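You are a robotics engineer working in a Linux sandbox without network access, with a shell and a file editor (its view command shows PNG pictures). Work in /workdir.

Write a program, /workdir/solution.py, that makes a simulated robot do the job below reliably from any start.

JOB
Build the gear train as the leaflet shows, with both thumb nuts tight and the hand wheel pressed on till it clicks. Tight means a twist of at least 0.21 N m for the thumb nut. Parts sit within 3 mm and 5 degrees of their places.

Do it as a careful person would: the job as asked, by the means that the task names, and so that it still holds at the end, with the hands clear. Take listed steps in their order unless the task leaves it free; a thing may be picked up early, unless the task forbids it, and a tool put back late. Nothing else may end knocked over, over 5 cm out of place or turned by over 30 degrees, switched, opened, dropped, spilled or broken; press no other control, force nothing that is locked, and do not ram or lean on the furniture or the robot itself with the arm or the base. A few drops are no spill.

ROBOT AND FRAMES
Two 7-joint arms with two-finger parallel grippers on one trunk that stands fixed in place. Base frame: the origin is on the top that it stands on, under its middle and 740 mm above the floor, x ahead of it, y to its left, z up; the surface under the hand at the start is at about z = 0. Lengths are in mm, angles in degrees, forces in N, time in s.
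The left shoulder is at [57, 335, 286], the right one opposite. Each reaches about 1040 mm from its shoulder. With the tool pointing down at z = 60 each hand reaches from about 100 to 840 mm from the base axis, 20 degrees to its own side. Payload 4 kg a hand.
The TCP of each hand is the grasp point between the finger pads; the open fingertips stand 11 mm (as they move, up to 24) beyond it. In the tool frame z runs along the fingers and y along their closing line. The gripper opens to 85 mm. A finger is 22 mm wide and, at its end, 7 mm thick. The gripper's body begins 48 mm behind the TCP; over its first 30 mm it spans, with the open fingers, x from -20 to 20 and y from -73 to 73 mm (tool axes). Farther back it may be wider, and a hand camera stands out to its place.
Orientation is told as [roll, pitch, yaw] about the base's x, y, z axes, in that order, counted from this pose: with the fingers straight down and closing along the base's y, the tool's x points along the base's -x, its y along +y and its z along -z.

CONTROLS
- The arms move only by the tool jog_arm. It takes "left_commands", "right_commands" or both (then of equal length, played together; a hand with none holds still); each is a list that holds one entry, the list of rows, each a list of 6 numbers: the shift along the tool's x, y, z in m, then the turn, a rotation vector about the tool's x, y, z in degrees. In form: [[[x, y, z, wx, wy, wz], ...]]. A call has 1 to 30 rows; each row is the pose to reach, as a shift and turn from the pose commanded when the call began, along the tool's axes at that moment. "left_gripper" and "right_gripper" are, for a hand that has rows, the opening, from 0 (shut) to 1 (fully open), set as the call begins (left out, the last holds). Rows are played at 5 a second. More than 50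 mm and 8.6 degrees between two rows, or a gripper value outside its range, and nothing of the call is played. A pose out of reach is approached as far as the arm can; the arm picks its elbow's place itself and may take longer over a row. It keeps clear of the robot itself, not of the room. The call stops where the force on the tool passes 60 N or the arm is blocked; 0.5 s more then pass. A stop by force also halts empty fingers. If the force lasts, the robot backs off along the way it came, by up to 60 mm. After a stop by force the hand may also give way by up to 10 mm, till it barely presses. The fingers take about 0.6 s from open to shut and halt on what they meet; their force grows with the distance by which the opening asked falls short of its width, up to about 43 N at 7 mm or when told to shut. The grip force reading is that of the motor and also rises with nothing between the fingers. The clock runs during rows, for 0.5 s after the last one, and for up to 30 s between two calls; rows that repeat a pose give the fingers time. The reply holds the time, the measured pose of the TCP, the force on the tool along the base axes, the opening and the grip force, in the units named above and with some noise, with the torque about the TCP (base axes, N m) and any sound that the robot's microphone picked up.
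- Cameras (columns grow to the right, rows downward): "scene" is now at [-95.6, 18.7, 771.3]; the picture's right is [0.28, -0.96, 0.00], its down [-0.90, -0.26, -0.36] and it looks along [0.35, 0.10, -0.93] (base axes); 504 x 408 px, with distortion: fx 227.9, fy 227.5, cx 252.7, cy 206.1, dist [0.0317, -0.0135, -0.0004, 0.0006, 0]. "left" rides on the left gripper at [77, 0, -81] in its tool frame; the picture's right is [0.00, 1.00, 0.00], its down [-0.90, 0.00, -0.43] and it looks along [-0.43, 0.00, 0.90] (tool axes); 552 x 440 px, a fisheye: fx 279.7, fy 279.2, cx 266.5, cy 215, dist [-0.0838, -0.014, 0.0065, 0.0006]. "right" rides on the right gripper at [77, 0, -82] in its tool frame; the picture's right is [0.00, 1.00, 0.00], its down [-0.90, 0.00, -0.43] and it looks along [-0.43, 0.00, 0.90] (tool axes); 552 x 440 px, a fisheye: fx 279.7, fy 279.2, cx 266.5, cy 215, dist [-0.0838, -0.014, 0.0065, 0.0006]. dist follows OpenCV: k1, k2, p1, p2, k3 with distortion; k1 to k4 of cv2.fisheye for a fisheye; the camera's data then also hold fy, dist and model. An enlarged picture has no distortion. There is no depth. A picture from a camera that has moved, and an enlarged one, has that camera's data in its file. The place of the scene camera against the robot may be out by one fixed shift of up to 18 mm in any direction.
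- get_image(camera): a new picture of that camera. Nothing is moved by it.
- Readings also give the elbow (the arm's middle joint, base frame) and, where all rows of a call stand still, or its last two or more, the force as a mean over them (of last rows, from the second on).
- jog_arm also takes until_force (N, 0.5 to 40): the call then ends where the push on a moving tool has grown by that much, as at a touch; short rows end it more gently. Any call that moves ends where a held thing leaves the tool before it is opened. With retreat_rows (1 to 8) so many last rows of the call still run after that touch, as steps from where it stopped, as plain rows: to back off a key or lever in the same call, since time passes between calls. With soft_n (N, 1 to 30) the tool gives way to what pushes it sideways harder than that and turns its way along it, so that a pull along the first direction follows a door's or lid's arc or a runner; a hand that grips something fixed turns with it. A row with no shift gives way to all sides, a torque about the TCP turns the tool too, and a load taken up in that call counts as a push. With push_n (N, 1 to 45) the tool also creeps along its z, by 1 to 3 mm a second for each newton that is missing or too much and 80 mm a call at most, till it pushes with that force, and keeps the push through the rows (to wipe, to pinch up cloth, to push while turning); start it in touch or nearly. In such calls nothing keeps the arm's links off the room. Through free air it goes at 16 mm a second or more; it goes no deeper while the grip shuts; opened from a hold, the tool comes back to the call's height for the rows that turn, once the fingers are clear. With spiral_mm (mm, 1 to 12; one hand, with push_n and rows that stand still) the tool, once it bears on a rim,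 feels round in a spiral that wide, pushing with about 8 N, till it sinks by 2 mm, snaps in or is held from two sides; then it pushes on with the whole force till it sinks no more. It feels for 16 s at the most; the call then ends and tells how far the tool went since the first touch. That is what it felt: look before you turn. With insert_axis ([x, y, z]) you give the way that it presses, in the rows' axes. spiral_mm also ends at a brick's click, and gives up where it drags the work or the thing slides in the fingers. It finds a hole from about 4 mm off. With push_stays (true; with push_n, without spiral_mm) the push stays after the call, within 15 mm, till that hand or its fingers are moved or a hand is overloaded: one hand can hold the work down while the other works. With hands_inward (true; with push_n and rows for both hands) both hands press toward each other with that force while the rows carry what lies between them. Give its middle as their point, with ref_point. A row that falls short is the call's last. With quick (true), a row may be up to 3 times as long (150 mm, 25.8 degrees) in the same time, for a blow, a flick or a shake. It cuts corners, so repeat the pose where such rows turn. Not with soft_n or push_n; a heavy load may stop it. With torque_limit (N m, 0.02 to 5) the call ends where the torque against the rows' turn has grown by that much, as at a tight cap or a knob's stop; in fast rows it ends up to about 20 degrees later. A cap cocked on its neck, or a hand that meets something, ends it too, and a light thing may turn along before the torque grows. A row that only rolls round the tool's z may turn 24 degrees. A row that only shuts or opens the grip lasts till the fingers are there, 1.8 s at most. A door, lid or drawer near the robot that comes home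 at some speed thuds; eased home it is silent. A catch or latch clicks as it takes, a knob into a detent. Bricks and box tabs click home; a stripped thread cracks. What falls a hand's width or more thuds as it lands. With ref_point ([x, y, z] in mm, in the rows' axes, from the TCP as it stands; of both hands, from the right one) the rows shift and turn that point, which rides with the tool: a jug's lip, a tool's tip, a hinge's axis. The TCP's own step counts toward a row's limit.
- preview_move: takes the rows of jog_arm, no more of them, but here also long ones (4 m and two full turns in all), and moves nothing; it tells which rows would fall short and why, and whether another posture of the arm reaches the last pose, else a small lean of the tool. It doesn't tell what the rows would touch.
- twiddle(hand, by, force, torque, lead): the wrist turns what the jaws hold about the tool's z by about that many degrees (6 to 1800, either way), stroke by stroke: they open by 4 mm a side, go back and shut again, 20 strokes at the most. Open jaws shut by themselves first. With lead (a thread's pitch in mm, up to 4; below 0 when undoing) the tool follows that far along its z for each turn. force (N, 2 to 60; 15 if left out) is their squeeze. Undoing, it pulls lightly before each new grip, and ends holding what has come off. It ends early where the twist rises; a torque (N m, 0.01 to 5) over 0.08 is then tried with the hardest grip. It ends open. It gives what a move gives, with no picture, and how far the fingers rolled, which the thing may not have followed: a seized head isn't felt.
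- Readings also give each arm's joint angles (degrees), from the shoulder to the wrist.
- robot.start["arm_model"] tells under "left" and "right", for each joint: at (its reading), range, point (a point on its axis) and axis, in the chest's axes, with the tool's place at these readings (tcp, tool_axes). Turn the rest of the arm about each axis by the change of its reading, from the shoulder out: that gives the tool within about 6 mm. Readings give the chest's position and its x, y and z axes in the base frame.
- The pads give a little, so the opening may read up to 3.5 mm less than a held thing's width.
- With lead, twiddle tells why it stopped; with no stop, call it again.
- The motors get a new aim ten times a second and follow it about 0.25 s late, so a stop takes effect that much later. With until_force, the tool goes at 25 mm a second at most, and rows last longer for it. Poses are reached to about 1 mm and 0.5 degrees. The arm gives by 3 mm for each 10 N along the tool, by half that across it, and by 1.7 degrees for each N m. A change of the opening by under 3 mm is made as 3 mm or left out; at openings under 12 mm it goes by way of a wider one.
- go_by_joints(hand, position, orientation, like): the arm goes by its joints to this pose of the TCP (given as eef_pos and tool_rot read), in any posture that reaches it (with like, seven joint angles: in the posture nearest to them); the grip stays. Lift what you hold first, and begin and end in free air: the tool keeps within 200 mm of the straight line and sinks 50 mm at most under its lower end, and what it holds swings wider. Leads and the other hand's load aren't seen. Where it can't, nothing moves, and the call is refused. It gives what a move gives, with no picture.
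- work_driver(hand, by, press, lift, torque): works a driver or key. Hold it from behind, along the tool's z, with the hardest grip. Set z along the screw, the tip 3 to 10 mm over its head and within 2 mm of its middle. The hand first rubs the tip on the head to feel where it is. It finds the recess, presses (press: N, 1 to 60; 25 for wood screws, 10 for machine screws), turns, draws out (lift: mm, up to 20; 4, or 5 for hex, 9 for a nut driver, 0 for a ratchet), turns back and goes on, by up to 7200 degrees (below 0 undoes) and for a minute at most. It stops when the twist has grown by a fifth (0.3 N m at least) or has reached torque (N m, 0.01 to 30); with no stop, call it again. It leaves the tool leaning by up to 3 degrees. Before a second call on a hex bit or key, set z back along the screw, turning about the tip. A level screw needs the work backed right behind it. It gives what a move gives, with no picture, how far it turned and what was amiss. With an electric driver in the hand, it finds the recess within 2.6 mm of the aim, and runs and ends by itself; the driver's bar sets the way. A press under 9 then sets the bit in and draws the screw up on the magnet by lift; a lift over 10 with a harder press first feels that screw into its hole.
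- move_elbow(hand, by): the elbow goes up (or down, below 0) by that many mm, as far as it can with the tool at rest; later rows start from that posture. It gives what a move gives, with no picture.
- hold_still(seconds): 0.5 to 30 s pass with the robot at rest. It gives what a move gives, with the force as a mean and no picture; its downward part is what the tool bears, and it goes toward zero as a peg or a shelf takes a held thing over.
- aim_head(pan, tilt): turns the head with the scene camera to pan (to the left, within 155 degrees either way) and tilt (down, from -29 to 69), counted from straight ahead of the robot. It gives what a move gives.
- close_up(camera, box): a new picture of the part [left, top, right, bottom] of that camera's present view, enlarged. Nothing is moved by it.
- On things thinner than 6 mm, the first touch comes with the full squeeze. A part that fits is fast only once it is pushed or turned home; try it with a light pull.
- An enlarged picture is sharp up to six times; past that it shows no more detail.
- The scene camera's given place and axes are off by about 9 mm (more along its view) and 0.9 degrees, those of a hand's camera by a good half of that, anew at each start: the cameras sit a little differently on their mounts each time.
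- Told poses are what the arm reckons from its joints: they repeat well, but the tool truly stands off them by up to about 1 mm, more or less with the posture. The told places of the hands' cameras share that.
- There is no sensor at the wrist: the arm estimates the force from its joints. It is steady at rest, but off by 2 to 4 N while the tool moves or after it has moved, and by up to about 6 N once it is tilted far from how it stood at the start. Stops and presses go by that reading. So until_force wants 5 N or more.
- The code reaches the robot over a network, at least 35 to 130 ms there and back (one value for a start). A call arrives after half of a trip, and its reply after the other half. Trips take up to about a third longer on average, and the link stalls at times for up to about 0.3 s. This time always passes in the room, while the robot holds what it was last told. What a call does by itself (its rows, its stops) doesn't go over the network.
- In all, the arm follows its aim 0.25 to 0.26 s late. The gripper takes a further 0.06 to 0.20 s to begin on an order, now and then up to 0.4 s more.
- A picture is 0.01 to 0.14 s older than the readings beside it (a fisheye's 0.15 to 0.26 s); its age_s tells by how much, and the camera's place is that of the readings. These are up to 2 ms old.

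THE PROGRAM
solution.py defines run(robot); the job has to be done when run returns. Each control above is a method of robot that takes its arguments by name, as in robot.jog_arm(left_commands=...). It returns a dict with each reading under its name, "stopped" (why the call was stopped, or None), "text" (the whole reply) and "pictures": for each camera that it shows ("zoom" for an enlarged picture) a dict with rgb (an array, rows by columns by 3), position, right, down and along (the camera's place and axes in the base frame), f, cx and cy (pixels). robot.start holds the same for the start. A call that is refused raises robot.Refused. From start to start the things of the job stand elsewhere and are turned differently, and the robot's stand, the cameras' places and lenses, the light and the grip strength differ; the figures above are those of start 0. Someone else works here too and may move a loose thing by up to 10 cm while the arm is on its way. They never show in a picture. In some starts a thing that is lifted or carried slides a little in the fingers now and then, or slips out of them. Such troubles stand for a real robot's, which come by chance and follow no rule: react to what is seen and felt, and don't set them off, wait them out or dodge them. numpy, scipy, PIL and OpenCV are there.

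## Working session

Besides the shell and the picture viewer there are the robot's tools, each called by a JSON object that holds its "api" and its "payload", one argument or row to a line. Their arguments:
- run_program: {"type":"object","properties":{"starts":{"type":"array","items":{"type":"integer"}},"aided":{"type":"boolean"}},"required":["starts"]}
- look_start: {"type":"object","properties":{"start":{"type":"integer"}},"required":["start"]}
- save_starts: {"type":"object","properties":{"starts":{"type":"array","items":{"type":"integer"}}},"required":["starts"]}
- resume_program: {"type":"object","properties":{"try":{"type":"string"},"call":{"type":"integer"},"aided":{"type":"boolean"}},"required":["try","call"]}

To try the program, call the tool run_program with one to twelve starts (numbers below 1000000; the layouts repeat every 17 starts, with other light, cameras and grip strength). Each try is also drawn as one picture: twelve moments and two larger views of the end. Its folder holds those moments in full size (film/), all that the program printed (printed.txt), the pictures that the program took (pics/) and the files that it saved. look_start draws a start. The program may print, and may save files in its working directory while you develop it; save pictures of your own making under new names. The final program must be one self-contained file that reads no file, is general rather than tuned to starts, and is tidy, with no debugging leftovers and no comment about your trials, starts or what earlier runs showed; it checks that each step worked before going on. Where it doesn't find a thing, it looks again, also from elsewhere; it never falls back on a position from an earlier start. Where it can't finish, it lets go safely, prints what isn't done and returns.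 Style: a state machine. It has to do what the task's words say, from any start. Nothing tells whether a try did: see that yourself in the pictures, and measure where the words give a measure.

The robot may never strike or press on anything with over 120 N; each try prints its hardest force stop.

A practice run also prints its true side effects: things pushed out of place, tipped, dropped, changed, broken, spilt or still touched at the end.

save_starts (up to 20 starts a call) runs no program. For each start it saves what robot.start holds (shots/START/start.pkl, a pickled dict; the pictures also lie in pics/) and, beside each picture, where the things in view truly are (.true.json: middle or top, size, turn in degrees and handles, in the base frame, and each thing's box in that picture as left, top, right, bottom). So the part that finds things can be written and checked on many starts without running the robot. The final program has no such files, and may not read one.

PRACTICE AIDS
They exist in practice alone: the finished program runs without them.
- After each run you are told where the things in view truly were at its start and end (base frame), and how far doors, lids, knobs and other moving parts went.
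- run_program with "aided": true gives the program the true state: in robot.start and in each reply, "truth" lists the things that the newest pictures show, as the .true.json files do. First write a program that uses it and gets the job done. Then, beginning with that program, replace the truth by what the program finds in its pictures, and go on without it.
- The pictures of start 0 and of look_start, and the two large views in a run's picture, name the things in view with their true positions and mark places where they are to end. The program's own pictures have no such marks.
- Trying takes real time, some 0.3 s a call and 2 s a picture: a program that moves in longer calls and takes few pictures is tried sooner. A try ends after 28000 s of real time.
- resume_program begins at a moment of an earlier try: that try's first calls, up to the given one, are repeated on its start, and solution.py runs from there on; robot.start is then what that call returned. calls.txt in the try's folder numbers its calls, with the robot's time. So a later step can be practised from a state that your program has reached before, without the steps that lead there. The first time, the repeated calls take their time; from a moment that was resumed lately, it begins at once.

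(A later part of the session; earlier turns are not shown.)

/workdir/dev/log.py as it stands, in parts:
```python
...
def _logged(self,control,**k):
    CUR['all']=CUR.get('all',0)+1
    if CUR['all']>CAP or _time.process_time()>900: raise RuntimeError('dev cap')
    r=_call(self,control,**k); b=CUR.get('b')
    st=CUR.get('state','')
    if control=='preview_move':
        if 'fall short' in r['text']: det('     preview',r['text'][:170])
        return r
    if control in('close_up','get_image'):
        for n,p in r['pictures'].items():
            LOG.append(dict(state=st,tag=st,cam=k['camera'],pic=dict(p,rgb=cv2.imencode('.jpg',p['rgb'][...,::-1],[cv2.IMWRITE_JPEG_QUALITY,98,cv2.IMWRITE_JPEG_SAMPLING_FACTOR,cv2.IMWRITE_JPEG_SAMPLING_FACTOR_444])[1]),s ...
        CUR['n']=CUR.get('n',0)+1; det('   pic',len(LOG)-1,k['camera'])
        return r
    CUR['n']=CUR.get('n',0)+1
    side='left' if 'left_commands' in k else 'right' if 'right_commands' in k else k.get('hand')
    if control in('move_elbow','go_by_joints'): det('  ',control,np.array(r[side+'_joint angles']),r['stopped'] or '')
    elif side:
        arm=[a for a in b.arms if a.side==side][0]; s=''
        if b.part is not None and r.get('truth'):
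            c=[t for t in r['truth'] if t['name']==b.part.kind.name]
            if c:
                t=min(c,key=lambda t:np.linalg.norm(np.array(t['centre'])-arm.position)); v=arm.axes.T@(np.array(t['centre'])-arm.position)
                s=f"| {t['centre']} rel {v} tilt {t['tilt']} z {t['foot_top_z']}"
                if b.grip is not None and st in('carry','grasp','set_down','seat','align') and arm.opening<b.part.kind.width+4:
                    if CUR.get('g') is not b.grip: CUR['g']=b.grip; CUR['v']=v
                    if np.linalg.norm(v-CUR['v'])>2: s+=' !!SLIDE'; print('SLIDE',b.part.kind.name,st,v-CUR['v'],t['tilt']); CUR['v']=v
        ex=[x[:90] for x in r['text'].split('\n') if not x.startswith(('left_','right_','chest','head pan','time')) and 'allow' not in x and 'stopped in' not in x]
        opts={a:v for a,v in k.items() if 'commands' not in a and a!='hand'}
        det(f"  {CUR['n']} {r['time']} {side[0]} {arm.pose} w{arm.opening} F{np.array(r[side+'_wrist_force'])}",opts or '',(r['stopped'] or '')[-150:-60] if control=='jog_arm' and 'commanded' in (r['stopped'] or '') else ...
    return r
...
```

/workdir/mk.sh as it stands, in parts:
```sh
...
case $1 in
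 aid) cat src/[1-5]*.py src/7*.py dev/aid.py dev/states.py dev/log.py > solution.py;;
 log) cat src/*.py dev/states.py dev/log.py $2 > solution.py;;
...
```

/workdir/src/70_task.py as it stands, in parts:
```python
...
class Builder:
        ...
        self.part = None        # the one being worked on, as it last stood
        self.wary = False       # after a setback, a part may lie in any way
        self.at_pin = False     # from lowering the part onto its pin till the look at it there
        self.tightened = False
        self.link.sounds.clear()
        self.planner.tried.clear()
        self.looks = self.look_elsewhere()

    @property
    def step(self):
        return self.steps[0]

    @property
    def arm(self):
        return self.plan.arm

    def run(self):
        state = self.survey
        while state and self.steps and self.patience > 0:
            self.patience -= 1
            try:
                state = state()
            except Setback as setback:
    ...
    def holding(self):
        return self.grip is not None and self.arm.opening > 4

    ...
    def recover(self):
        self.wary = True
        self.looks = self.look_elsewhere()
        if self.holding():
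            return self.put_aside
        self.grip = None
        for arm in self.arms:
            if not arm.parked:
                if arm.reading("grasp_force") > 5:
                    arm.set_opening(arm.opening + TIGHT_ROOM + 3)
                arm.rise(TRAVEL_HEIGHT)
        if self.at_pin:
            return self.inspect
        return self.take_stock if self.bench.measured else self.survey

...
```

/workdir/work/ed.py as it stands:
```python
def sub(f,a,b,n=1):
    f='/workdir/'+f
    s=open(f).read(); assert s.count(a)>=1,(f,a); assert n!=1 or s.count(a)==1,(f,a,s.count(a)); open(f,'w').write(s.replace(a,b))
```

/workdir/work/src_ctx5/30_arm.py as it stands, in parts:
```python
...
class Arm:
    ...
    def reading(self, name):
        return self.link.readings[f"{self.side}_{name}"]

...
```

{"api": "run_program", "payload": {
  "starts": [136,137,138,139,143,146,147,149],
  "aided": true
}}

```text
start 136: the program ran to its end; ended at 252 s after 182 calls; force stops 0; side effects: none; picture: runs/023_start136/film.png
truly, at the start (base frame, mm): red gear middle [150.0, 290.0, 20.0], turned -40.0 degrees; yellow gear middle [336.0, 273.0, 20.0], turned 40.0 degrees; green gear middle [461.0, 193.0, 15.0], turned 94.0 degrees; short spacer middle [235.0, 225.0, 5.0], turned -158.0 degrees; blue pinion middle [39.0, 121.0, 32.0], turned 21.0 degrees; long pillar middle [133.0, 128.0, 21.0], turned 23.0 degrees; long pillar middle [148.0, -214.0, 21.0], turned 141.0 degrees; bearing bridge middle [290.0, 64.0, 19.0], turned -135.0 degrees; thumb nut middle [170.0, -124.0, 8.0], turned -27.0 degrees; thumb nut middle [14.0, -239.0, 8.0], turned -17.0 degrees; hand wheel middle [216.0, -77.0, 11.0], turned -32.0 degrees; leaflet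 middle [492.0, -13.0, 133.0], turned -136.0 degrees; cordless heat gun power switch middle [623.0, -314.0, 195.0], turned to -12.0 degrees (shut -12.0, open 12.0); cordless heat gun middle [605.0, -355.0, 99.0], turned -115.0 degrees; pliers middle [741.0, -104.0, 18.0], turned 45.0 degrees
truly, at the end (base frame, mm): red gear middle [268.0, 162.0, 32.0], turned -101.0 degrees; yellow gear middle [224.0, 511.0, 20.0], turned 20.0 degrees; green gear middle [461.0, 193.0, 15.0], turned 94.0 degrees; short spacer middle [235.0, 225.0, 5.0], turned -158.0 degrees; blue pinion middle [39.0, 121.0, 32.0], turned 21.0 degrees; long pillar middle [133.0, 128.0, 21.0], turned 23.0 degrees; long pillar middle [148.0, -214.0, 21.0], turned 141.0 degrees; bearing bridge middle [290.0, 64.0, 19.0], turned -135.0 degrees; thumb nut middle [170.0, -124.0, 8.0], turned -27.0 degrees; thumb nut middle [14.0, -239.0, 8.0], turned -17.0 degrees; hand wheel middle [216.0, -77.0, 11.0], turned -32.0 degrees; filament spool middle [212.0, -735.0, 33.0], turned 45.0 degrees; build plate middle [404.0, -588.0, 20.0], turned 45.0 degrees
truly, parts that move: cordless heat gun power switch turns from -12 (shut) to 12 (open) degrees: -12 at the start, -12 to -12 on the way, -12 at the end
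DROP yellow gear at [-91. -14. 144.]
yellow gear: it has turned in the fingers
yellow gear: it has turned in the fingers
yellow gear: it has turned in the fingers
yellow gear: it has turned in the fingers
yellow gear: it has turned in the fingers
yellow gear: it has turned in the fingers
yellow gear: it has turned in the fingers
yellow gear: it has turned in the fingers
yellow gear: it has turned in the fingers
yellow gear: it has turned in the fingers
FAILED yellow gear
Not done: yellow gear, short spacer, green gear, blue pinion, long pillar, long pillar, bearing bridge, thumb nut, thumb nut, hand wheel
calls 135 cpu 11

start 137: the program ran to its end; ended at 278 s after 199 calls; force stops 0; side effects: none; picture: runs/023_start137/film.png
truly, at the start (base frame, mm): red gear middle [496.0, 290.0, 20.0], turned -148.0 degrees; yellow gear middle [187.0, 225.0, 20.0], turned 69.0 degrees; green gear middle [424.0, 358.0, 15.0], turned 123.0 degrees; short spacer middle [582.0, 302.0, 5.0], turned 52.0 degrees; blue pinion middle [376.0, -7.0, 32.0], turned -30.0 degrees; long pillar middle [167.0, -178.0, 21.0], turned 56.0 degrees; long pillar middle [135.0, 141.0, 21.0], turned -15.0 degrees; bearing bridge middle [361.0, 64.0, 19.0], turned -135.0 degrees; thumb nut middle [217.0, -140.0, 8.0], turned 106.0 degrees; thumb nut middle [42.0, 65.0, 8.0], turned -146.0 degrees; hand wheel middle [262.0, -93.0, 11.0], turned -70.0 degrees; leaflet middle [504.0, -63.0, 133.0], turned -135.0 degrees; cordless heat gun power switch middle [694.0, -314.0, 195.0], turned to -12.0 degrees (shut -12.0, open 12.0)
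truly, at the end (base frame, mm): red gear middle [339.0, 162.0, 32.0], turned -104.0 degrees; yellow gear middle [313.0, 137.0, 32.0], turned 50.0 degrees; green gear middle [424.0, 358.0, 15.0], turned 123.0 degrees; short spacer middle [461.0, 207.0, 7.0], turned 30.0 degrees; blue pinion middle [376.0, -7.0, 32.0], turned -30.0 degrees; long pillar middle [167.0, -178.0, 21.0], turned 56.0 degrees; long pillar middle [135.0, 141.0, 21.0], turned -15.0 degrees; bearing bridge middle [361.0, 64.0, 19.0], turned -135.0 degrees; thumb nut middle [217.0, -140.0, 8.0], turned 106.0 degrees; thumb nut middle [42.0, 65.0, 8.0], turned -146.0 degrees; hand wheel middle [262.0, -93.0, 11.0], turned -70.0 degrees; filament spool middle [283.0, -735.0, 33.0], turned 45.0 degrees
truly, parts that move: cordless heat gun power switch turns from -12 (shut) to 12 (open) degrees: -12 at the start, -12 to -12 on the way, -12 at the end
DROP short spacer at [-247.   73.  124.]
short spacer: it has turned in the fingers
short spacer: it has turned in the fingers
short spacer: it has turned in the fingers
short spacer: it has turned in the fingers
short spacer: it has turned in the fingers
short spacer: it has turned in the fingers
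short spacer: it has turned in the fingers
short spacer: it has turned in the fingers
short spacer: it has turned in the fingers
short spacer: it has turned in the fingers
FAILED short spacer
Not done: short spacer, green gear, blue pinion, long pillar, long pillar, bearing bridge, thumb nut, thumb nut, hand wheel
calls 152 cpu 10

start 138: the program ran to its end; ended at 180 s after 134 calls; force stops 0; side effects: none; picture: runs/023_start138/film.png
truly, at the start (base frame, mm): red gear middle [514.0, 227.0, 20.0], turned -25.0 degrees; yellow gear middle [401.0, 408.0, 20.0], turned -168.0 degrees; green gear middle [157.0, 196.0, 15.0], turned -157.0 degrees; short spacer middle [314.0, 353.0, 5.0], turned 136.0 degrees; blue pinion middle [245.0, 154.0, 32.0], turned 101.0 degrees; long pillar middle [89.0, -19.0, 21.0], turned -178.0 degrees; long pillar middle [113.0, 118.0, 21.0], turned 18.0 degrees; bearing bridge middle [325.0, 28.0, 19.0], turned -135.0 degrees; thumb nut middle [212.0, -99.0, 8.0], turned 50.0 degrees; thumb nut middle [308.0, -58.0, 8.0], turned -179.0 degrees; hand wheel middle [171.0, -191.0, 11.0], turned 143.0 degrees; leaflet middle [465.0, -104.0, 133.0], turned -133.0 degrees; cordless heat gun power switch middle [659.0, -350.0, 195.0], turned to -12.0 degrees (shut -12.0, open 12.0)
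truly, at the end (base frame, mm): red gear middle [511.0, 219.0, 20.0], turned -26.0 degrees; yellow gear middle [401.0, 408.0, 20.0], turned -168.0 degrees; green gear middle [157.0, 196.0, 15.0], turned -157.0 degrees; short spacer middle [314.0, 353.0, 5.0], turned 136.0 degrees; blue pinion middle [245.0, 154.0, 32.0], turned 101.0 degrees; long pillar middle [89.0, -19.0, 21.0], turned -178.0 degrees; long pillar middle [113.0, 118.0, 21.0], turned 18.0 degrees; bearing bridge middle [325.0, 28.0, 19.0], turned -135.0 degrees; thumb nut middle [212.0, -99.0, 8.0], turned 50.0 degrees; thumb nut middle [308.0, -58.0, 8.0], turned -179.0 degrees; hand wheel middle [171.0, -191.0, 11.0], turned 143.0 degrees; filament spool middle [247.0, -771.0, 33.0], turned 45.0 degrees; build plate middle [439.0, -623.0, 20.0], turned 45.0 degrees
truly, parts that move: cordless heat gun power switch turns from -12 (shut) to 12 (open) degrees: -12 at the start, -12 to -12 on the way, -12 at the end
DROP red gear at [-255.   76.  136.]
red gear: it has turned in the fingers
red gear: it has turned in the fingers
red gear: it has turned in the fingers
red gear: it has turned in the fingers
red gear: it has turned in the fingers
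red gear: it has turned in the fingers
red gear: it has turned in the fingers
red gear: it has turned in the fingers
red gear: it has turned in the fingers
red gear: it has turned in the fingers
FAILED red gear
Not done: red gear, yellow gear, short spacer, green gear, blue pinion, long pillar, long pillar, bearing bridge, thumb nut, thumb nut, hand wheel
calls 97 cpu 8

start 139: the program ran to its end; ended at 453 s after 307 calls; force stops 0; side effects: none; picture: runs/023_start139/film.png
truly, at the start (base frame, mm): red gear middle [330.0, 368.0, 20.0], turned -55.0 degrees; yellow gear middle [243.0, 577.0, 20.0], turned -163.0 degrees; green gear middle [227.0, 460.0, 15.0], turned -154.0 degrees; short spacer middle [138.0, 327.0, 5.0], turned -103.0 degrees; blue pinion middle [373.0, 96.0, 32.0], turned -89.0 degrees; long pillar middle [354.0, 305.0, 21.0], turned -85.0 degrees; long pillar middle [357.0, 140.0, 21.0], turned -163.0 degrees; bearing bridge middle [310.0, 200.0, 19.0], turned -90.0 degrees; thumb nut middle [48.0, 201.0, 8.0], turned -26.0 degrees; thumb nut middle [322.0, 5.0, 8.0], turned -163.0 degrees; hand wheel middle [171.0, -153.0, 11.0], turned -86.0 degrees; leaflet middle [510.0, 215.0, 133.0], turned -89.0 degrees
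truly, at the end (base frame, mm): red gear middle [225.0, 254.0, 32.0], turned -39.0 degrees; yellow gear middle [225.0, 218.0, 32.0], turned 94.0 degrees; green gear middle [306.0, 538.0, 16.0], turned 99.0 degrees; short spacer middle [225.0, 182.0, 17.0], turned 45.0 degrees; blue pinion middle [373.0, 96.0, 32.0], turned -89.0 degrees; long pillar middle [354.0, 305.0, 21.0], turned -85.0 degrees; long pillar middle [357.0, 140.0, 21.0], turned -163.0 degrees; bearing bridge middle [310.0, 200.0, 19.0], turned -90.0 degrees; thumb nut middle [48.0, 201.0, 8.0], turned -26.0 degrees; thumb nut middle [322.0, 5.0, 8.0], turned -163.0 degrees; hand wheel middle [171.0, -153.0, 11.0], turned -86.0 degrees; stepper driver middle [104.0, -770.0, 16.0], turned -90.0 degrees; stepper driver middle [156.0, -795.0, 16.0], turned 90.0 degrees; fan bridge middle [222.0, -805.0, 24.0], turned -90.0 degrees; stepper driver middle [104.0, -820.0, 16.0], turned 90.0 degrees; stepper driver middle [156.0, -845.0, 16.0], turned -90.0 degrees
truly, parts that move: cordless heat gun power switch turns from -12 (shut) to 12 (open) degrees: -12 at the start, -12 to -12 on the way, -12 at the end
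S DROP green gear at [-247.   12.  145.]
green gear: it has turned in the fingers
green gear: it has turned in the fingers
green gear: it has turned in the fingers
green gear: it has turned in the fingers
green gear: it has turned in the fingers
green gear: it has turned in the fingers
green gear: it has turned in the fingers
green gear: it has turned in the fingers
green gear: it has turned in the fingers
green gear: it has turned in the fingers
FAILED green gear
Not done: green gear, blue pinion, long pillar, long pillar, bearing bridge, thumb nut, thumb nut, hand wheel
calls 239 cpu 14

start 143: the program ran to its end; ended at 462 s after 325 calls; force stops 0; side effects: none; picture: runs/023_start143/film.png
truly, at the start (base frame, mm): red gear middle [462.0, 255.0, 20.0], turned -41.0 degrees; yellow gear middle [167.0, 189.0, 20.0], turned -60.0 degrees; green gear middle [321.0, 301.0, 15.0], turned -167.0 degrees; short spacer middle [576.0, 302.0, 5.0], turned -73.0 degrees; blue pinion middle [2.0, -109.0, 32.0], turned -71.0 degrees; long pillar middle [227.0, -84.0, 21.0], turned 13.0 degrees; long pillar middle [381.0, 2.0, 21.0], turned -177.0 degrees; bearing bridge middle [361.0, 64.0, 19.0], turned -135.0 degrees; thumb nut middle [233.0, 228.0, 8.0], turned -50.0 degrees; thumb nut middle [111.0, 112.0, 8.0], turned -78.0 degrees; hand wheel middle [209.0, -179.0, 11.0], turned -114.0 degrees; leaflet middle [508.0, -68.0, 133.0], turned -134.0 degrees; cordless heat gun power switch middle [694.0, -314.0, 195.0], turned to -12.0 degrees (shut -12.0, open 12.0); cordless heat gun middle [675.0, -355.0, 99.0], turned -115.0 degrees; pliers middle [812.0, -104.0, 18.0], turned 45.0 degrees
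truly, at the end (base frame, mm): red gear middle [339.0, 162.0, 32.0], turned -160.0 degrees; yellow gear middle [313.0, 137.0, 32.0], turned -84.0 degrees; green gear middle [321.0, 301.0, 15.0], turned -167.0 degrees; short spacer middle [434.0, 215.0, 5.0], turned -51.0 degrees; blue pinion middle [2.0, -109.0, 32.0], turned -71.0 degrees; long pillar middle [227.0, -84.0, 21.0], turned 13.0 degrees; long pillar middle [381.0, 2.0, 21.0], turned -177.0 degrees; bearing bridge middle [361.0, 64.0, 19.0], turned -135.0 degrees; thumb nut middle [233.0, 228.0, 8.0], turned -50.0 degrees; thumb nut middle [111.0, 112.0, 8.0], turned -78.0 degrees; hand wheel middle [209.0, -179.0, 11.0], turned -114.0 degrees; filament spool middle [283.0, -735.0, 33.0], turned 45.0 degrees
truly, parts that move: cordless heat gun power switch turns from -12 (shut) to 12 (open) degrees: -12 at the start, -12 to -12 on the way, -12 at the end; rotary tool power switch turns from -12 (shut) to 12 (open) degrees: -12 at the start, -12 to -12 on the way, -12 at the end
SLIDE red gear carry [ 13.  -24.6 102.2] 120
red gear: the left arm was stopped in row 5 (left hand): the held thing left the tool
E M E R E DROP short spacer at [-224.   69.  124.]
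short spacer: it has turned in the fingers
short spacer: it has turned in the fingers
short spacer: it has turned in the fingers
short spacer: it has turned in the fingers
short spacer: it has turned in the fingers
short spacer: it has turned in the fingers
short spacer: it has turned in the fingers
short spacer: it has turned in the fingers
short spacer: it has turned in the fingers
short spacer: it has turned in the fingers
FAILED short spacer
Not done: short spacer, green gear, blue pinion, long pillar, long pillar, bearing bridge, thumb nut, thumb nut, hand wheel
calls 253 cpu 17

start 146: the program ran to its end; ended at 238 s after 186 calls; force stops 0; side effects: none; picture: runs/023_start146/film.png
truly, at the start (base frame, mm): red gear middle [502.0, 298.0, 20.0], turned 93.0 degrees; yellow gear middle [233.0, 219.0, 20.0], turned -130.0 degrees; green gear middle [238.0, 407.0, 15.0], turned -33.0 degrees; short spacer middle [498.0, 159.0, 5.0], turned 54.0 degrees; blue pinion middle [136.0, 41.0, 32.0], turned 164.0 degrees; long pillar middle [437.0, 53.0, 21.0], turned -146.0 degrees; long pillar middle [18.0, -114.0, 21.0], turned 17.0 degrees; bearing bridge middle [361.0, 64.0, 19.0], turned -135.0 degrees; thumb nut middle [254.0, -81.0, 8.0], turned -105.0 degrees; thumb nut middle [87.0, -27.0, 8.0], turned 71.0 degrees; hand wheel middle [199.0, -107.0, 11.0], turned 41.0 degrees; leaflet middle [501.0, -77.0, 133.0], turned -135.0 degrees
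truly, at the end (base frame, mm): red gear middle [338.0, 162.0, 32.0], turned 131.0 degrees; yellow gear middle [342.0, 92.0, 31.0], turned 3.0 degrees; green gear middle [238.0, 407.0, 15.0], turned -33.0 degrees; short spacer middle [498.0, 159.0, 5.0], turned 54.0 degrees; blue pinion middle [136.0, 41.0, 32.0], turned 164.0 degrees; long pillar middle [437.0, 53.0, 21.0], turned -146.0 degrees; long pillar middle [18.0, -114.0, 21.0], turned 17.0 degrees; bearing bridge middle [361.0, 63.0, 19.0], turned -135.0 degrees; thumb nut middle [254.0, -81.0, 8.0], turned -105.0 degrees; thumb nut middle [87.0, -27.0, 8.0], turned 71.0 degrees; hand wheel middle [199.0, -107.0, 11.0], turned 41.0 degrees; filament spool middle [283.0, -735.0, 33.0], turned 45.0 degrees
truly, parts that move: cordless heat gun power switch turns from -12 (shut) to 12 (open) degrees: -12 at the start, -12 to -12 on the way, -12 at the end
S S DROP yellow gear at [-19.  -0. 144.]
yellow gear: it has turned in the fingers
yellow gear: it has turned in the fingers
yellow gear: it has turned in the fingers
yellow gear: it has turned in the fingers
yellow gear: it has turned in the fingers
yellow gear: it has turned in the fingers
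yellow gear: it has turned in the fingers
yellow gear: it has turned in the fingers
yellow gear: it has turned in the fingers
yellow gear: it has turned in the fingers
FAILED yellow gear
Not done: yellow gear, short spacer, green gear, blue pinion, long pillar, long pillar, bearing bridge, thumb nut, thumb nut, hand wheel
calls 141 cpu 12

start 147: the program ran to its end; ended at 251 s after 196 calls; force stops 0; side effects: none; picture: runs/023_start147/film.png
truly, at the start (base frame, mm): red gear middle [122.0, 182.0, 20.0], turned 4.0 degrees; yellow gear middle [198.0, 262.0, 20.0], turned -30.0 degrees; green gear middle [313.0, 367.0, 15.0], turned -124.0 degrees; short spacer middle [400.0, 30.0, 5.0], turned 129.0 degrees; blue pinion middle [43.0, -180.0, 32.0], turned -162.0 degrees; long pillar middle [258.0, 217.0, 21.0], turned -69.0 degrees; long pillar middle [184.0, -25.0, 27.0], turned -92.0 degrees; bearing bridge middle [361.0, 64.0, 19.0], turned -135.0 degrees; thumb nut middle [365.0, -15.0, 8.0], turned -70.0 degrees; thumb nut middle [263.0, -201.0, 8.0], turned 24.0 degrees; hand wheel middle [98.0, 98.0, 11.0], turned -178.0 degrees; leaflet middle [514.0, -68.0, 133.0], turned -134.0 degrees; cordless heat gun power switch middle [694.0, -314.0, 195.0], turned to -12.0 degrees (shut -12.0, open 12.0)
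truly, at the end (base frame, mm): red gear middle [339.0, 162.0, 32.0], turned -70.0 degrees; yellow gear middle [313.0, 136.0, 32.0], turned -52.0 degrees; green gear middle [313.0, 367.0, 15.0], turned -124.0 degrees; short spacer middle [421.0, -16.0, 5.0], turned -159.0 degrees; blue pinion middle [43.0, -180.0, 32.0], turned -162.0 degrees; long pillar middle [258.0, 217.0, 21.0], turned -69.0 degrees; long pillar middle [184.0, -25.0, 27.0], turned -92.0 degrees; bearing bridge middle [361.0, 64.0, 19.0], turned -135.0 degrees; thumb nut middle [365.0, -15.0, 8.0], turned -70.0 degrees; thumb nut middle [263.0, -201.0, 8.0], turned 24.0 degrees; hand wheel middle [98.0, 98.0, 11.0], turned -178.0 degrees; filament spool middle [283.0, -735.0, 33.0], turned 45.0 degrees
truly, parts that move: cordless heat gun power switch turns from -12 (shut) to 12 (open) degrees: -12 at the start, -12 to -12 on the way, -12 at the end
S DROP short spacer at [  0. 110. 124.]
short spacer: it has turned in the fingers
short spacer: it has turned in the fingers
short spacer: it has turned in the fingers
short spacer: it has turned in the fingers
short spacer: it has turned in the fingers
short spacer: it has turned in the fingers
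short spacer: it has turned in the fingers
short spacer: it has turned in the fingers
short spacer: it has turned in the fingers
short spacer: it has turned in the fingers
FAILED short spacer
Not done: short spacer, green gear, blue pinion, long pillar, long pillar, bearing bridge, thumb nut, thumb nut, hand wheel
calls 148 cpu 12

start 149: the program ran to its end; ended at 239 s after 179 calls; force stops 0; side effects: none; picture: runs/023_start149/film.png
truly, at the start (base frame, mm): red gear middle [413.0, 397.0, 20.0], turned -112.0 degrees; yellow gear middle [524.0, 175.0, 20.0], turned -134.0 degrees; green gear middle [425.0, 261.0, 15.0], turned 136.0 degrees; short spacer middle [497.0, 238.0, 5.0], turned -7.0 degrees; blue pinion middle [107.0, -203.0, 32.0], turned -163.0 degrees; long pillar middle [267.0, -60.0, 21.0], turned 31.0 degrees; long pillar middle [144.0, -152.0, 21.0], turned -119.0 degrees; bearing bridge middle [361.0, 64.0, 19.0], turned -135.0 degrees; thumb nut middle [226.0, -97.0, 8.0], turned -119.0 degrees; thumb nut middle [123.0, 34.0, 8.0], turned -50.0 degrees; hand wheel middle [196.0, 163.0, 11.0], turned -32.0 degrees; leaflet middle [417.0, -105.0, 133.0], turned -137.0 degrees; cordless heat gun power switch middle [694.0, -314.0, 195.0], turned to -12.0 degrees (shut -12.0, open 12.0)
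truly, at the end (base frame, mm): red gear middle [339.0, 162.0, 32.0], turned -80.0 degrees; yellow gear middle [314.0, 136.0, 32.0], turned -62.0 degrees; green gear middle [425.0, 261.0, 15.0], turned 136.0 degrees; short spacer middle [505.0, 200.0, 5.0], turned -143.0 degrees; blue pinion middle [107.0, -203.0, 32.0], turned -163.0 degrees; long pillar middle [267.0, -60.0, 21.0], turned 31.0 degrees; long pillar middle [144.0, -152.0, 21.0], turned -119.0 degrees; bearing bridge middle [361.0, 63.0, 19.0], turned -136.0 degrees; thumb nut middle [226.0, -97.0, 8.0], turned -119.0 degrees; thumb nut middle [123.0, 34.0, 8.0], turned -50.0 degrees; hand wheel middle [196.0, 163.0, 11.0], turned -32.0 degrees; filament spool middle [283.0, -735.0, 33.0], turned 45.0 degrees
truly, parts that move: cordless heat gun power switch turns from -12 (shut) to 12 (open) degrees: -12 at the start, -12 to -12 on the way, -12 at the end
DROP short spacer at [-125.   51.  124.]
short spacer: it has turned in the fingers
short spacer: it has turned in the fingers
short spacer: it has turned in the fingers
short spacer: it has turned in the fingers
short spacer: it has turned in the fingers
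short spacer: it has turned in the fingers
short spacer: it has turned in the fingers
short spacer: it has turned in the fingers
short spacer: it has turned in the fingers
short spacer: it has turned in the fingers
FAILED short spacer
Not done: short spacer, green gear, blue pinion, long pillar, long pillar, bearing bridge, thumb nut, thumb nut, hand wheel
calls 134 cpu 10
```

```bash
cd /workdir/work; python3 - <<'EOF'
from ed import sub
sub('src/30_arm.py','''    @property
    def pose(self):''','''    @property
    def squeezing(self):
        """Whether the fingers press on something between them."""
        return self.opening > 4 and self.reading("grasp_force") > 5

    @property
    def pose(self):''')
sub('src/70_task.py','self.grip is not None and self.arm.opening > 4','self.grip is not None and self.arm.squeezing')
sub('src/70_task.py','if arm.reading("grasp_force") > 5:','if arm.squeezing:')
sub('dev/log.py',"w{arm.opening} F","w{arm.opening}/{r[side+'_grasp_force']:.0f} F")
EOF
cd ..; ./mk.sh log dev/fault.py; grep -n "SEARCH" -B12 -A12 runs/023_start146/detail.txt | grep -v "preview\|move_elbow\|parked" | cut -c1-170 | head -70
```

```text
1993 solution.py
73-  plan left [501.1 296.9  -0. ] [359.9   0.   14.   15.   16.    0.    0. ] 45 None
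74-APPROACH red gear cpu 6
76-  67 118.0 l [261.5 661.8 273.5  -0.2   0. ] w31.5 F[-2.  -1.   1.1] {'left_gripper': 0.36470588235294116}   | [502.0, 298.0, 20.0] rel [241.8 363.  253.5] tilt 0 z [0
77-  68 121.8 l [500.3 296.7 127.5  -0.2  -0.1] w31.5 F[-1.  -1.5  0.3] {'left_gripper': 0.36470588235294116}   | [502.0, 298.0, 20.0] rel [  1.9  -1.3 107.5] tilt 0 z [0
78-   pic 21 left
79-  71 124.2 l [501.8 297.9 122.7  -0.1  -0.1] w31.5 F[-1.7 -0.9 -0.3]    | [502.0, 298.0, 20.0] rel [  0.4  -0.1 102.7] tilt 0 z [0.0, 40.0]
80-  72 127.3 l [501.9 297.8  75.9  -0.1  -0.1] w31.5 F[-1.  -0.4  1.5] {'until_force': 9.0}   | [406.0, 272.0, 20.0] rel [-95.8  26.   56.1] tilt 0 z [0.0, 40.0]
81-   pic 22 left
82-  75 129.9 l [501.5 297.3 128.4  -0.1   0. ] w31.5 F[-0.1 -0.8 -0.7]    | [406.0, 272.0, 20.0] rel [-95.5  25.5 108.4] tilt 0 z [0.0, 40.0]
83-FIND red gear cpu 6
84:SEARCH red gear cpu 6
85-   pic 23 left
86-   part red gear [406.1 274.2  -0. ] yaw -0 tilt -0 q 0.83  | err [ 0.1  2.2 -0. ] tilt 0
87-FIND red gear cpu 7
88-CHOOSE_GRASP red gear cpu 7
89-  plan left [406.1 274.2  -0. ] [359.9   0.   14.   15.   16.    0.    0. ] 45 None
90-APPROACH red gear cpu 7
91-  78 133.0 l [406.6 274.4 128.5  -0.1   0. ] w31.5 F[-0.2 -1.7 -0.8] {'left_gripper': 0.36470588235294116}   | [406.0, 272.0, 20.0] rel [ -0.6   2.4 108.5] tilt 0 z [0
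92-   pic 24 left
93-  81 135.3 l [406.2 271.  122.9  -0.1   0. ] w31.5 F[-0.8 -0.2  0.3]    | [406.0, 272.0, 20.0] rel [ -0.2  -1.  102.9] tilt 0 z [0.0, 40.0]
94-  82 138.5 l [406.  271.6  75.9  -0.1  -0.1] w31.5 F[-0.9 -1.2  1.5] {'until_force': 9.0}   | [406.0, 272.0, 20.0] rel [ 0.1 -0.4 55.9] tilt 0 z [0.0, 40.0]
95-   pic 25 left
96-   part red gear [406.1 271.4   0. ] yaw -0 tilt -0 q 0.93  | err [ 0.1 -0.6  0. ] tilt 0
--
102-CARRY red gear cpu 7
103-  89 149.2 l [337.7 160.5 135.7  44.7   0. ] w14.7 F[-0.5 -0.7 -1.1]    | [338.0, 161.0, 118.0] rel [ 0.6 -0.1 17.7] tilt 0 z [98.0, 138.0]
104-ALIGN red gear cpu 7
105-  90 150.1 l [338.8 162.2 108.1  44.9   0.2] w14.7 F[-0.6 -0.9 -0.9]    | [339.0, 162.0, 91.0] rel [-0.1  0.2 17.1] tilt 0 z [70.0, 111.0]
106-  91 151.1 l [338.  161.2 107.9  44.9  -0.2] w14.7 F[-0.4 -0.8 -0.6]    | [338.0, 161.0, 91.0] rel [-0.1  0.1 16.9] tilt 0 z [70.0, 111.0]
107-SEAT red gear cpu 7
108-  92 155.2 l [338.1 161.6  49.4  44.9  -0.2] w14.7 F[-1.3 -0.4  2.3] {'until_force': 9.0} row 17 (left hand): the force on the tool changed by as much as was asked; t
109-  93 156.8 l [338.1 161.6  49.4  44.9  -0.2] w28.7 F[-1.3 -0.7  1.9] {'left_gripper': 0.3411764705882353}   | [338.0, 162.0, 32.0] rel [ 0.3 -0.4 17.4] tilt 0 z [12.0
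110-  94 158.1 l [338.5 161.3 128.3  44.9  -0.2] w28.7 F[-1.2 -0.8 -1. ]    | [338.0, 162.0, 32.0] rel [ 0.5 -0.8 96.3] tilt 0 z [12.0, 52.0]
111-INSPECT red gear cpu 7
112-   pic 26 left
113-FIND yellow gear cpu 7
114:SEARCH yellow gear cpu 7
115-  97 162.8 l [392.5 375.9 320.1  80.1   0.2] w85.0 F[-0.1 -1.9 -0.5] {'left_gripper': 1.0}   
116-  98 166.4 l [125.2 695.1 318.7  80.1  -0.3] w85.0 F[-0.2 -1.8 -0.2] {'left_gripper': 1.0}   
119-   pic 27 scene
120-   pic 28 scene
121-   pic 29 scene
122-   pic 30 scene
123-   pic 31 scene
124-   pic 32 scene
125-   part yellow gear [232.4 217.9   0. ] yaw -0 tilt 0 q 0.99  | err [-0.6 -1.1  0. ] tilt 0
126-FIND yellow gear cpu 9
```

{"api": "run_program", "payload": {
  "starts": [136,137,138,139,146,147],
  "aided": true
}}

```text
start 136: the program ran to its end; ended at 638 s after 460 calls; force stops 0; side effects: none; picture: runs/024_start136/film.png
truly, at the start (base frame, mm): red gear middle [150.0, 290.0, 20.0], turned -40.0 degrees; yellow gear middle [336.0, 273.0, 20.0], turned 40.0 degrees; green gear middle [461.0, 193.0, 15.0], turned 94.0 degrees; short spacer middle [235.0, 225.0, 5.0], turned -158.0 degrees; blue pinion middle [39.0, 121.0, 32.0], turned 21.0 degrees; long pillar middle [133.0, 128.0, 21.0], turned 23.0 degrees; long pillar middle [148.0, -214.0, 21.0], turned 141.0 degrees; bearing bridge middle [290.0, 64.0, 19.0], turned -135.0 degrees; thumb nut middle [170.0, -124.0, 8.0], turned -27.0 degrees; thumb nut middle [14.0, -239.0, 8.0], turned -17.0 degrees; hand wheel middle [216.0, -77.0, 11.0], turned -32.0 degrees; leaflet middle [492.0, -13.0, 133.0], turned -136.0 degrees; cordless heat gun power switch middle [623.0, -314.0, 195.0], turned to -12.0 degrees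 (shut -12.0, open 12.0); cordless heat gun middle [605.0, -355.0, 99.0], turned -115.0 degrees; pliers middle [741.0, -104.0, 18.0], turned 45.0 degrees
truly, at the end (base frame, mm): red gear middle [268.0, 162.0, 32.0], turned -77.0 degrees; yellow gear middle [242.0, 137.0, 32.0], turned 32.0 degrees; green gear middle [217.0, 111.0, 37.0], turned -33.0 degrees; short spacer middle [217.0, 111.0, 17.0], turned 123.0 degrees; blue pinion middle [192.0, 86.0, 44.0], turned -73.0 degrees; long pillar middle [299.0, 193.0, 31.0], turned -67.0 degrees; long pillar middle [104.0, 166.0, 21.0], turned -17.0 degrees; bearing bridge middle [290.0, 64.0, 19.0], turned -135.0 degrees; thumb nut middle [175.0, -124.0, 8.0], turned -27.0 degrees; thumb nut middle [14.0, -239.0, 8.0], turned -17.0 degrees; hand wheel middle [216.0, -77.0, 11.0], turned -32.0 degrees; filament spool middle [212.0, -735.0, 33.0], turned 45.0 degrees; build plate middle [404.0, -588.0, 20.0], turned 45.0 degrees; leaflet middle [492.0, -13.0, 133.0], turned -136.0 degrees
truly, parts that move: cordless heat gun power switch turns from -12 (shut) to 12 (open) degrees: -12 at the start, -12 to -12 on the way, -12 at the end
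S DROP blue pinion at [104. -80. 164.]
E R E DROP long pillar at [255. 140. 137.]
E R long pillar: no clear way for the left arm
long pillar: no clear way for the left arm
long pillar: no clear way for the left arm
long pillar: no clear way for the left arm
long pillar: no clear way for the left arm
long pillar: no clear way for the left arm
long pillar: no clear way for the left arm
long pillar: no clear way for the left arm
long pillar: no clear way for the left arm
long pillar: no clear way for the left arm
FAILED long pillar
While clearing the hands: no clear way for the left arm
Not done: long pillar, bearing bridge, thumb nut, thumb nut, hand wheel
calls 352 cpu 53

start 137: the program ran to its end; ended at 1700 s after 1141 calls; force stops 0; side effects: none; picture: runs/024_start137/film.png
truly, at the start (base frame, mm): red gear middle [496.0, 290.0, 20.0], turned -148.0 degrees; yellow gear middle [187.0, 225.0, 20.0], turned 69.0 degrees; green gear middle [424.0, 358.0, 15.0], turned 123.0 degrees; short spacer middle [582.0, 302.0, 5.0], turned 52.0 degrees; blue pinion middle [376.0, -7.0, 32.0], turned -30.0 degrees; long pillar middle [167.0, -178.0, 21.0], turned 56.0 degrees; long pillar middle [135.0, 141.0, 21.0], turned -15.0 degrees; bearing bridge middle [361.0, 64.0, 19.0], turned -135.0 degrees; thumb nut middle [217.0, -140.0, 8.0], turned 106.0 degrees; thumb nut middle [42.0, 65.0, 8.0], turned -146.0 degrees; hand wheel middle [262.0, -93.0, 11.0], turned -70.0 degrees; leaflet middle [504.0, -63.0, 133.0], turned -135.0 degrees; cordless heat gun power switch middle [694.0, -314.0, 195.0], turned to -12.0 degrees (shut -12.0, open 12.0)
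truly, at the end (base frame, mm): red gear middle [339.0, 162.0, 32.0], turned -114.0 degrees; yellow gear middle [313.0, 136.0, 32.0], turned 34.0 degrees; green gear middle [288.0, 111.0, 37.0], turned 65.0 degrees; short spacer middle [288.0, 111.0, 17.0], turned 158.0 degrees; blue pinion middle [262.0, 85.0, 44.0], turned -12.0 degrees; long pillar middle [370.0, 193.0, 31.0], turned -50.0 degrees; bearing bridge middle [300.0, 124.0, 56.0], turned -135.0 degrees; thumb nut middle [467.0, 196.0, 8.0], turned -10.0 degrees; thumb nut middle [231.0, 54.0, 74.0], turned 100.0 degrees; hand wheel middle [262.0, 85.0, 77.0], turned -59.0 degrees; filament spool middle [283.0, -735.0, 33.0], turned 45.0 degrees
truly, parts that move: cordless heat gun power switch turns from -12 (shut) to 12 (open) degrees: -12 at the start, -12 to -12 on the way, -12 at the end
short spacer: the left arm was stopped in row 7 (left hand): the held thing left the tool
E DROP green gear at [-154.  -26.  143.]
E green gear: the fingers met something on the way down
E DROP blue pinion at [ 46.  80. 165.]
E M blue pinion: the fingers closed to 42.0 mm
E M E R E DROP long pillar at [275. 101. 137.]
E Rt E bearing bridge: it is not home
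SLIDE bearing bridge seat [-0.1 -0.3 -2.5] 0
DROP thumb nut at [ 183. -136.  127.]
E SLIDE thumb nut carry [ 0.5  0.  -3.9] 0
thumb nut: it is not on its pin
E thumb nut: it is not home
thumb nut: it is not home
thumb nut: it is not home
thumb nut: it is not home
thumb nut: it is not home
FAILED thumb nut
DROP thumb nut at [-39.  -0. 124.]
E DROP hand wheel at [111.  58. 127.]
E R E calls 957 cpu 48

start 138: the program ran to its end; ended at 1773 s after 1184 calls; force stops 0; side effects: none; picture: runs/024_start138/film.png
truly, at the start (base frame, mm): red gear middle [514.0, 227.0, 20.0], turned -25.0 degrees; yellow gear middle [401.0, 408.0, 20.0], turned -168.0 degrees; green gear middle [157.0, 196.0, 15.0], turned -157.0 degrees; short spacer middle [314.0, 353.0, 5.0], turned 136.0 degrees; blue pinion middle [245.0, 154.0, 32.0], turned 101.0 degrees; long pillar middle [89.0, -19.0, 21.0], turned -178.0 degrees; long pillar middle [113.0, 118.0, 21.0], turned 18.0 degrees; bearing bridge middle [325.0, 28.0, 19.0], turned -135.0 degrees; thumb nut middle [212.0, -99.0, 8.0], turned 50.0 degrees; thumb nut middle [308.0, -58.0, 8.0], turned -179.0 degrees; hand wheel middle [171.0, -191.0, 11.0], turned 143.0 degrees; leaflet middle [465.0, -104.0, 133.0], turned -133.0 degrees; cordless heat gun power switch middle [659.0, -350.0, 195.0], turned to -12.0 degrees (shut -12.0, open 12.0)
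truly, at the end (base frame, mm): 
truly, parts that move: cordless heat gun power switch turns from -12 (shut) to 12 (open) degrees: -12 at the start, -12 to -12 on the way, -12 at the end; rotary tool power switch turns from -12 (shut) to 12 (open) degrees: -12 at the start, -12 to -12 on the way, -12 at the end
DROP red gear at [-202.   65.  136.]
E R E DROP yellow gear at [-293. -102.  145.]
E DROP green gear at [  6. -96. 144.]
E DROP blue pinion at [-18. -50. 164.]
E R E DROP long pillar at [ 24. -85. 137.]
E R E DROP long pillar at [141. -77. 139.]
E R long pillar: jog_arm was refused: row 1 steps farther than a row can; nothing moved
E DROP bearing bridge at [ -1.   0. 119.]
S E Rt bearing bridge: the fingers closed to 0.0 mm
S E Rt bearing bridge: the fingers closed to 0.0 mm
S E Rt bearing bridge: the fingers closed to 0.0 mm
S E Rt S E Rt bearing bridge: the fingers closed to 0.0 mm
S E Rt S E Rt bearing bridge: the fingers closed to 0.0 mm
FAILED bearing bridge
Not done: bearing bridge, thumb nut, thumb nut, hand wheel
calls 971 cpu 53

start 139: the program ran to its end; ended at 1543 s after 996 calls; force stops 0; side effects: none; picture: runs/024_start139/film.png
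truly, at the start (base frame, mm): red gear middle [330.0, 368.0, 20.0], turned -55.0 degrees; yellow gear middle [243.0, 577.0, 20.0], turned -163.0 degrees; green gear middle [227.0, 460.0, 15.0], turned -154.0 degrees; short spacer middle [138.0, 327.0, 5.0], turned -103.0 degrees; blue pinion middle [373.0, 96.0, 32.0], turned -89.0 degrees; long pillar middle [354.0, 305.0, 21.0], turned -85.0 degrees; long pillar middle [357.0, 140.0, 21.0], turned -163.0 degrees; bearing bridge middle [310.0, 200.0, 19.0], turned -90.0 degrees; thumb nut middle [48.0, 201.0, 8.0], turned -26.0 degrees; thumb nut middle [322.0, 5.0, 8.0], turned -163.0 degrees; hand wheel middle [171.0, -153.0, 11.0], turned -86.0 degrees; leaflet middle [510.0, 215.0, 133.0], turned -89.0 degrees
truly, at the end (base frame, mm): red gear middle [225.0, 254.0, 32.0], turned -39.0 degrees; yellow gear middle [225.0, 218.0, 32.0], turned 94.0 degrees; green gear middle [225.0, 182.0, 37.0], turned 122.0 degrees; short spacer middle [225.0, 182.0, 17.0], turned 140.0 degrees; blue pinion middle [225.0, 146.0, 44.0], turned -101.0 degrees; long pillar middle [225.0, 298.0, 31.0], turned -161.0 degrees; long pillar middle [225.0, 102.0, 31.0], turned -38.0 degrees; bearing bridge middle [225.0, 196.0, 78.0], turned -90.0 degrees; thumb nut middle [48.0, 201.0, 8.0], turned -26.0 degrees; thumb nut middle [320.0, -3.0, 8.0], turned -172.0 degrees; hand wheel middle [171.0, -153.0, 11.0], turned -86.0 degrees; stepper driver middle [104.0, -770.0, 16.0], turned -90.0 degrees; stepper driver middle [156.0, -795.0, 16.0], turned 90.0 degrees; fan bridge middle [222.0, -805.0, 24.0], turned -90.0 degrees; stepper driver middle [104.0, -820.0, 16.0], turned 90.0 degrees; stepper driver middle [156.0, -845.0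, 16.0], turned -90.0 degrees
truly, parts that move: cordless heat gun power switch turns from -12 (shut) to 12 (open) degrees: -12 at the start, -12 to -12 on the way, -12 at the end
S DROP short spacer at [-114.  -77.  126.]
E E R E DROP blue pinion at [ 98. 129. 165.]
E M E R E DROP long pillar at [ 77.  70. 137.]
E M E R E DROP bearing bridge at [  0.  -0. 119.]
S E S E S E S E S E bearing bridge: it is nowhere to be seen
S FAILED bearing bridge
Not done: bearing bridge, thumb nut, thumb nut, hand wheel
calls 809 cpu 42

start 146: the program ran to its end; ended at 1050 s after 837 calls; force stops 0; side effects: none; picture: runs/024_start146/film.png
truly, at the start (base frame, mm): red gear middle [502.0, 298.0, 20.0], turned 93.0 degrees; yellow gear middle [233.0, 219.0, 20.0], turned -130.0 degrees; green gear middle [238.0, 407.0, 15.0], turned -33.0 degrees; short spacer middle [498.0, 159.0, 5.0], turned 54.0 degrees; blue pinion middle [136.0, 41.0, 32.0], turned 164.0 degrees; long pillar middle [437.0, 53.0, 21.0], turned -146.0 degrees; long pillar middle [18.0, -114.0, 21.0], turned 17.0 degrees; bearing bridge middle [361.0, 64.0, 19.0], turned -135.0 degrees; thumb nut middle [254.0, -81.0, 8.0], turned -105.0 degrees; thumb nut middle [87.0, -27.0, 8.0], turned 71.0 degrees; hand wheel middle [199.0, -107.0, 11.0], turned 41.0 degrees; leaflet middle [501.0, -77.0, 133.0], turned -135.0 degrees
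truly, at the end (base frame, mm): 
truly, parts that move: cordless heat gun power switch turns from -12 (shut) to 12 (open) degrees: -12 at the start, -12 to -12 on the way, -12 at the end
SLIDE red gear seat [1.7 0.8 1.8] 0
SLIDE green gear carry [-0.1 -0.5 -4.2] 0
DROP blue pinion at [105. -24. 164.]
E blue pinion: no arm can take the blue pinion
blue pinion: no arm can take the blue pinion
blue pinion: no arm can take the blue pinion
blue pinion: no arm can take the blue pinion
blue pinion: no arm can take the blue pinion
blue pinion: no arm can take the blue pinion
blue pinion: no arm can take the blue pinion
blue pinion: no arm can take the blue pinion
blue pinion: no arm can take the blue pinion
FAILED blue pinion
E DROP long pillar at [-61. 107. 137.]
E E R DROP long pillar at [-117.  136.  128.]
E M E R E DROP bearing bridge at [ -1.   0. 119.]
bearing bridge: it is nowhere to be seen
S FAILED bearing bridge
Not done: bearing bridge, thumb nut, thumb nut, hand wheel
calls 633 cpu 79

start 147: the program ran to its end; ended at 1195 s after 814 calls; force stops 0; side effects: none; picture: runs/024_start147/film.png
truly, at the start (base frame, mm): red gear middle [122.0, 182.0, 20.0], turned 4.0 degrees; yellow gear middle [198.0, 262.0, 20.0], turned -30.0 degrees; green gear middle [313.0, 367.0, 15.0], turned -124.0 degrees; short spacer middle [400.0, 30.0, 5.0], turned 129.0 degrees; blue pinion middle [43.0, -180.0, 32.0], turned -162.0 degrees; long pillar middle [258.0, 217.0, 21.0], turned -69.0 degrees; long pillar middle [184.0, -25.0, 27.0], turned -92.0 degrees; bearing bridge middle [361.0, 64.0, 19.0], turned -135.0 degrees; thumb nut middle [365.0, -15.0, 8.0], turned -70.0 degrees; thumb nut middle [263.0, -201.0, 8.0], turned 24.0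 degrees; hand wheel middle [98.0, 98.0, 11.0], turned -178.0 degrees; leaflet middle [514.0, -68.0, 133.0], turned -134.0 degrees; cordless heat gun power switch middle [694.0, -314.0, 195.0], turned to -12.0 degrees (shut -12.0, open 12.0)
truly, at the end (base frame, mm): red gear middle [339.0, 162.0, 32.0], turned -24.0 degrees; yellow gear middle [313.0, 137.0, 32.0], turned -73.0 degrees; green gear middle [288.0, 111.0, 37.0], turned -39.0 degrees; short spacer middle [288.0, 111.0, 17.0], turned 68.0 degrees; blue pinion middle [262.0, 86.0, 44.0], turned 160.0 degrees; long pillar middle [231.0, 54.0, 31.0], turned -168.0 degrees; long pillar middle [370.0, 193.0, 31.0], turned 104.0 degrees; bearing bridge middle [301.0, 123.0, 56.0], turned -135.0 degrees; thumb nut middle [370.0, 193.0, 74.0], turned -145.0 degrees; thumb nut middle [231.0, 54.0, 74.0], turned 16.0 degrees; hand wheel middle [262.0, 86.0, 77.0], turned -81.0 degrees; filament spool middle [283.0, -735.0, 33.0], turned 45.0 degrees
truly, parts that move: cordless heat gun power switch turns from -12 (shut) to 12 (open) degrees: -12 at the start, -12 to -12 on the way, -12 at the end
DROP green gear at [-162. -136.  143.]
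E DROP blue pinion at [301.  45. 164.]
E R E SLIDE long pillar carry [0.8 2.2 0.5] 0
S DROP long pillar at [ -6. -75. 137.]
E DROP bearing bridge at [ -1.   0. 118.]
E DROP thumb nut at [243. 188. 124.]
E DROP hand wheel at [ 150. -110.  127.]
E hand wheel: it is not on its pin
E R SLIDE hand wheel carry [ 0.6 -2.   0.3] 43
E calls 680 cpu 41
```

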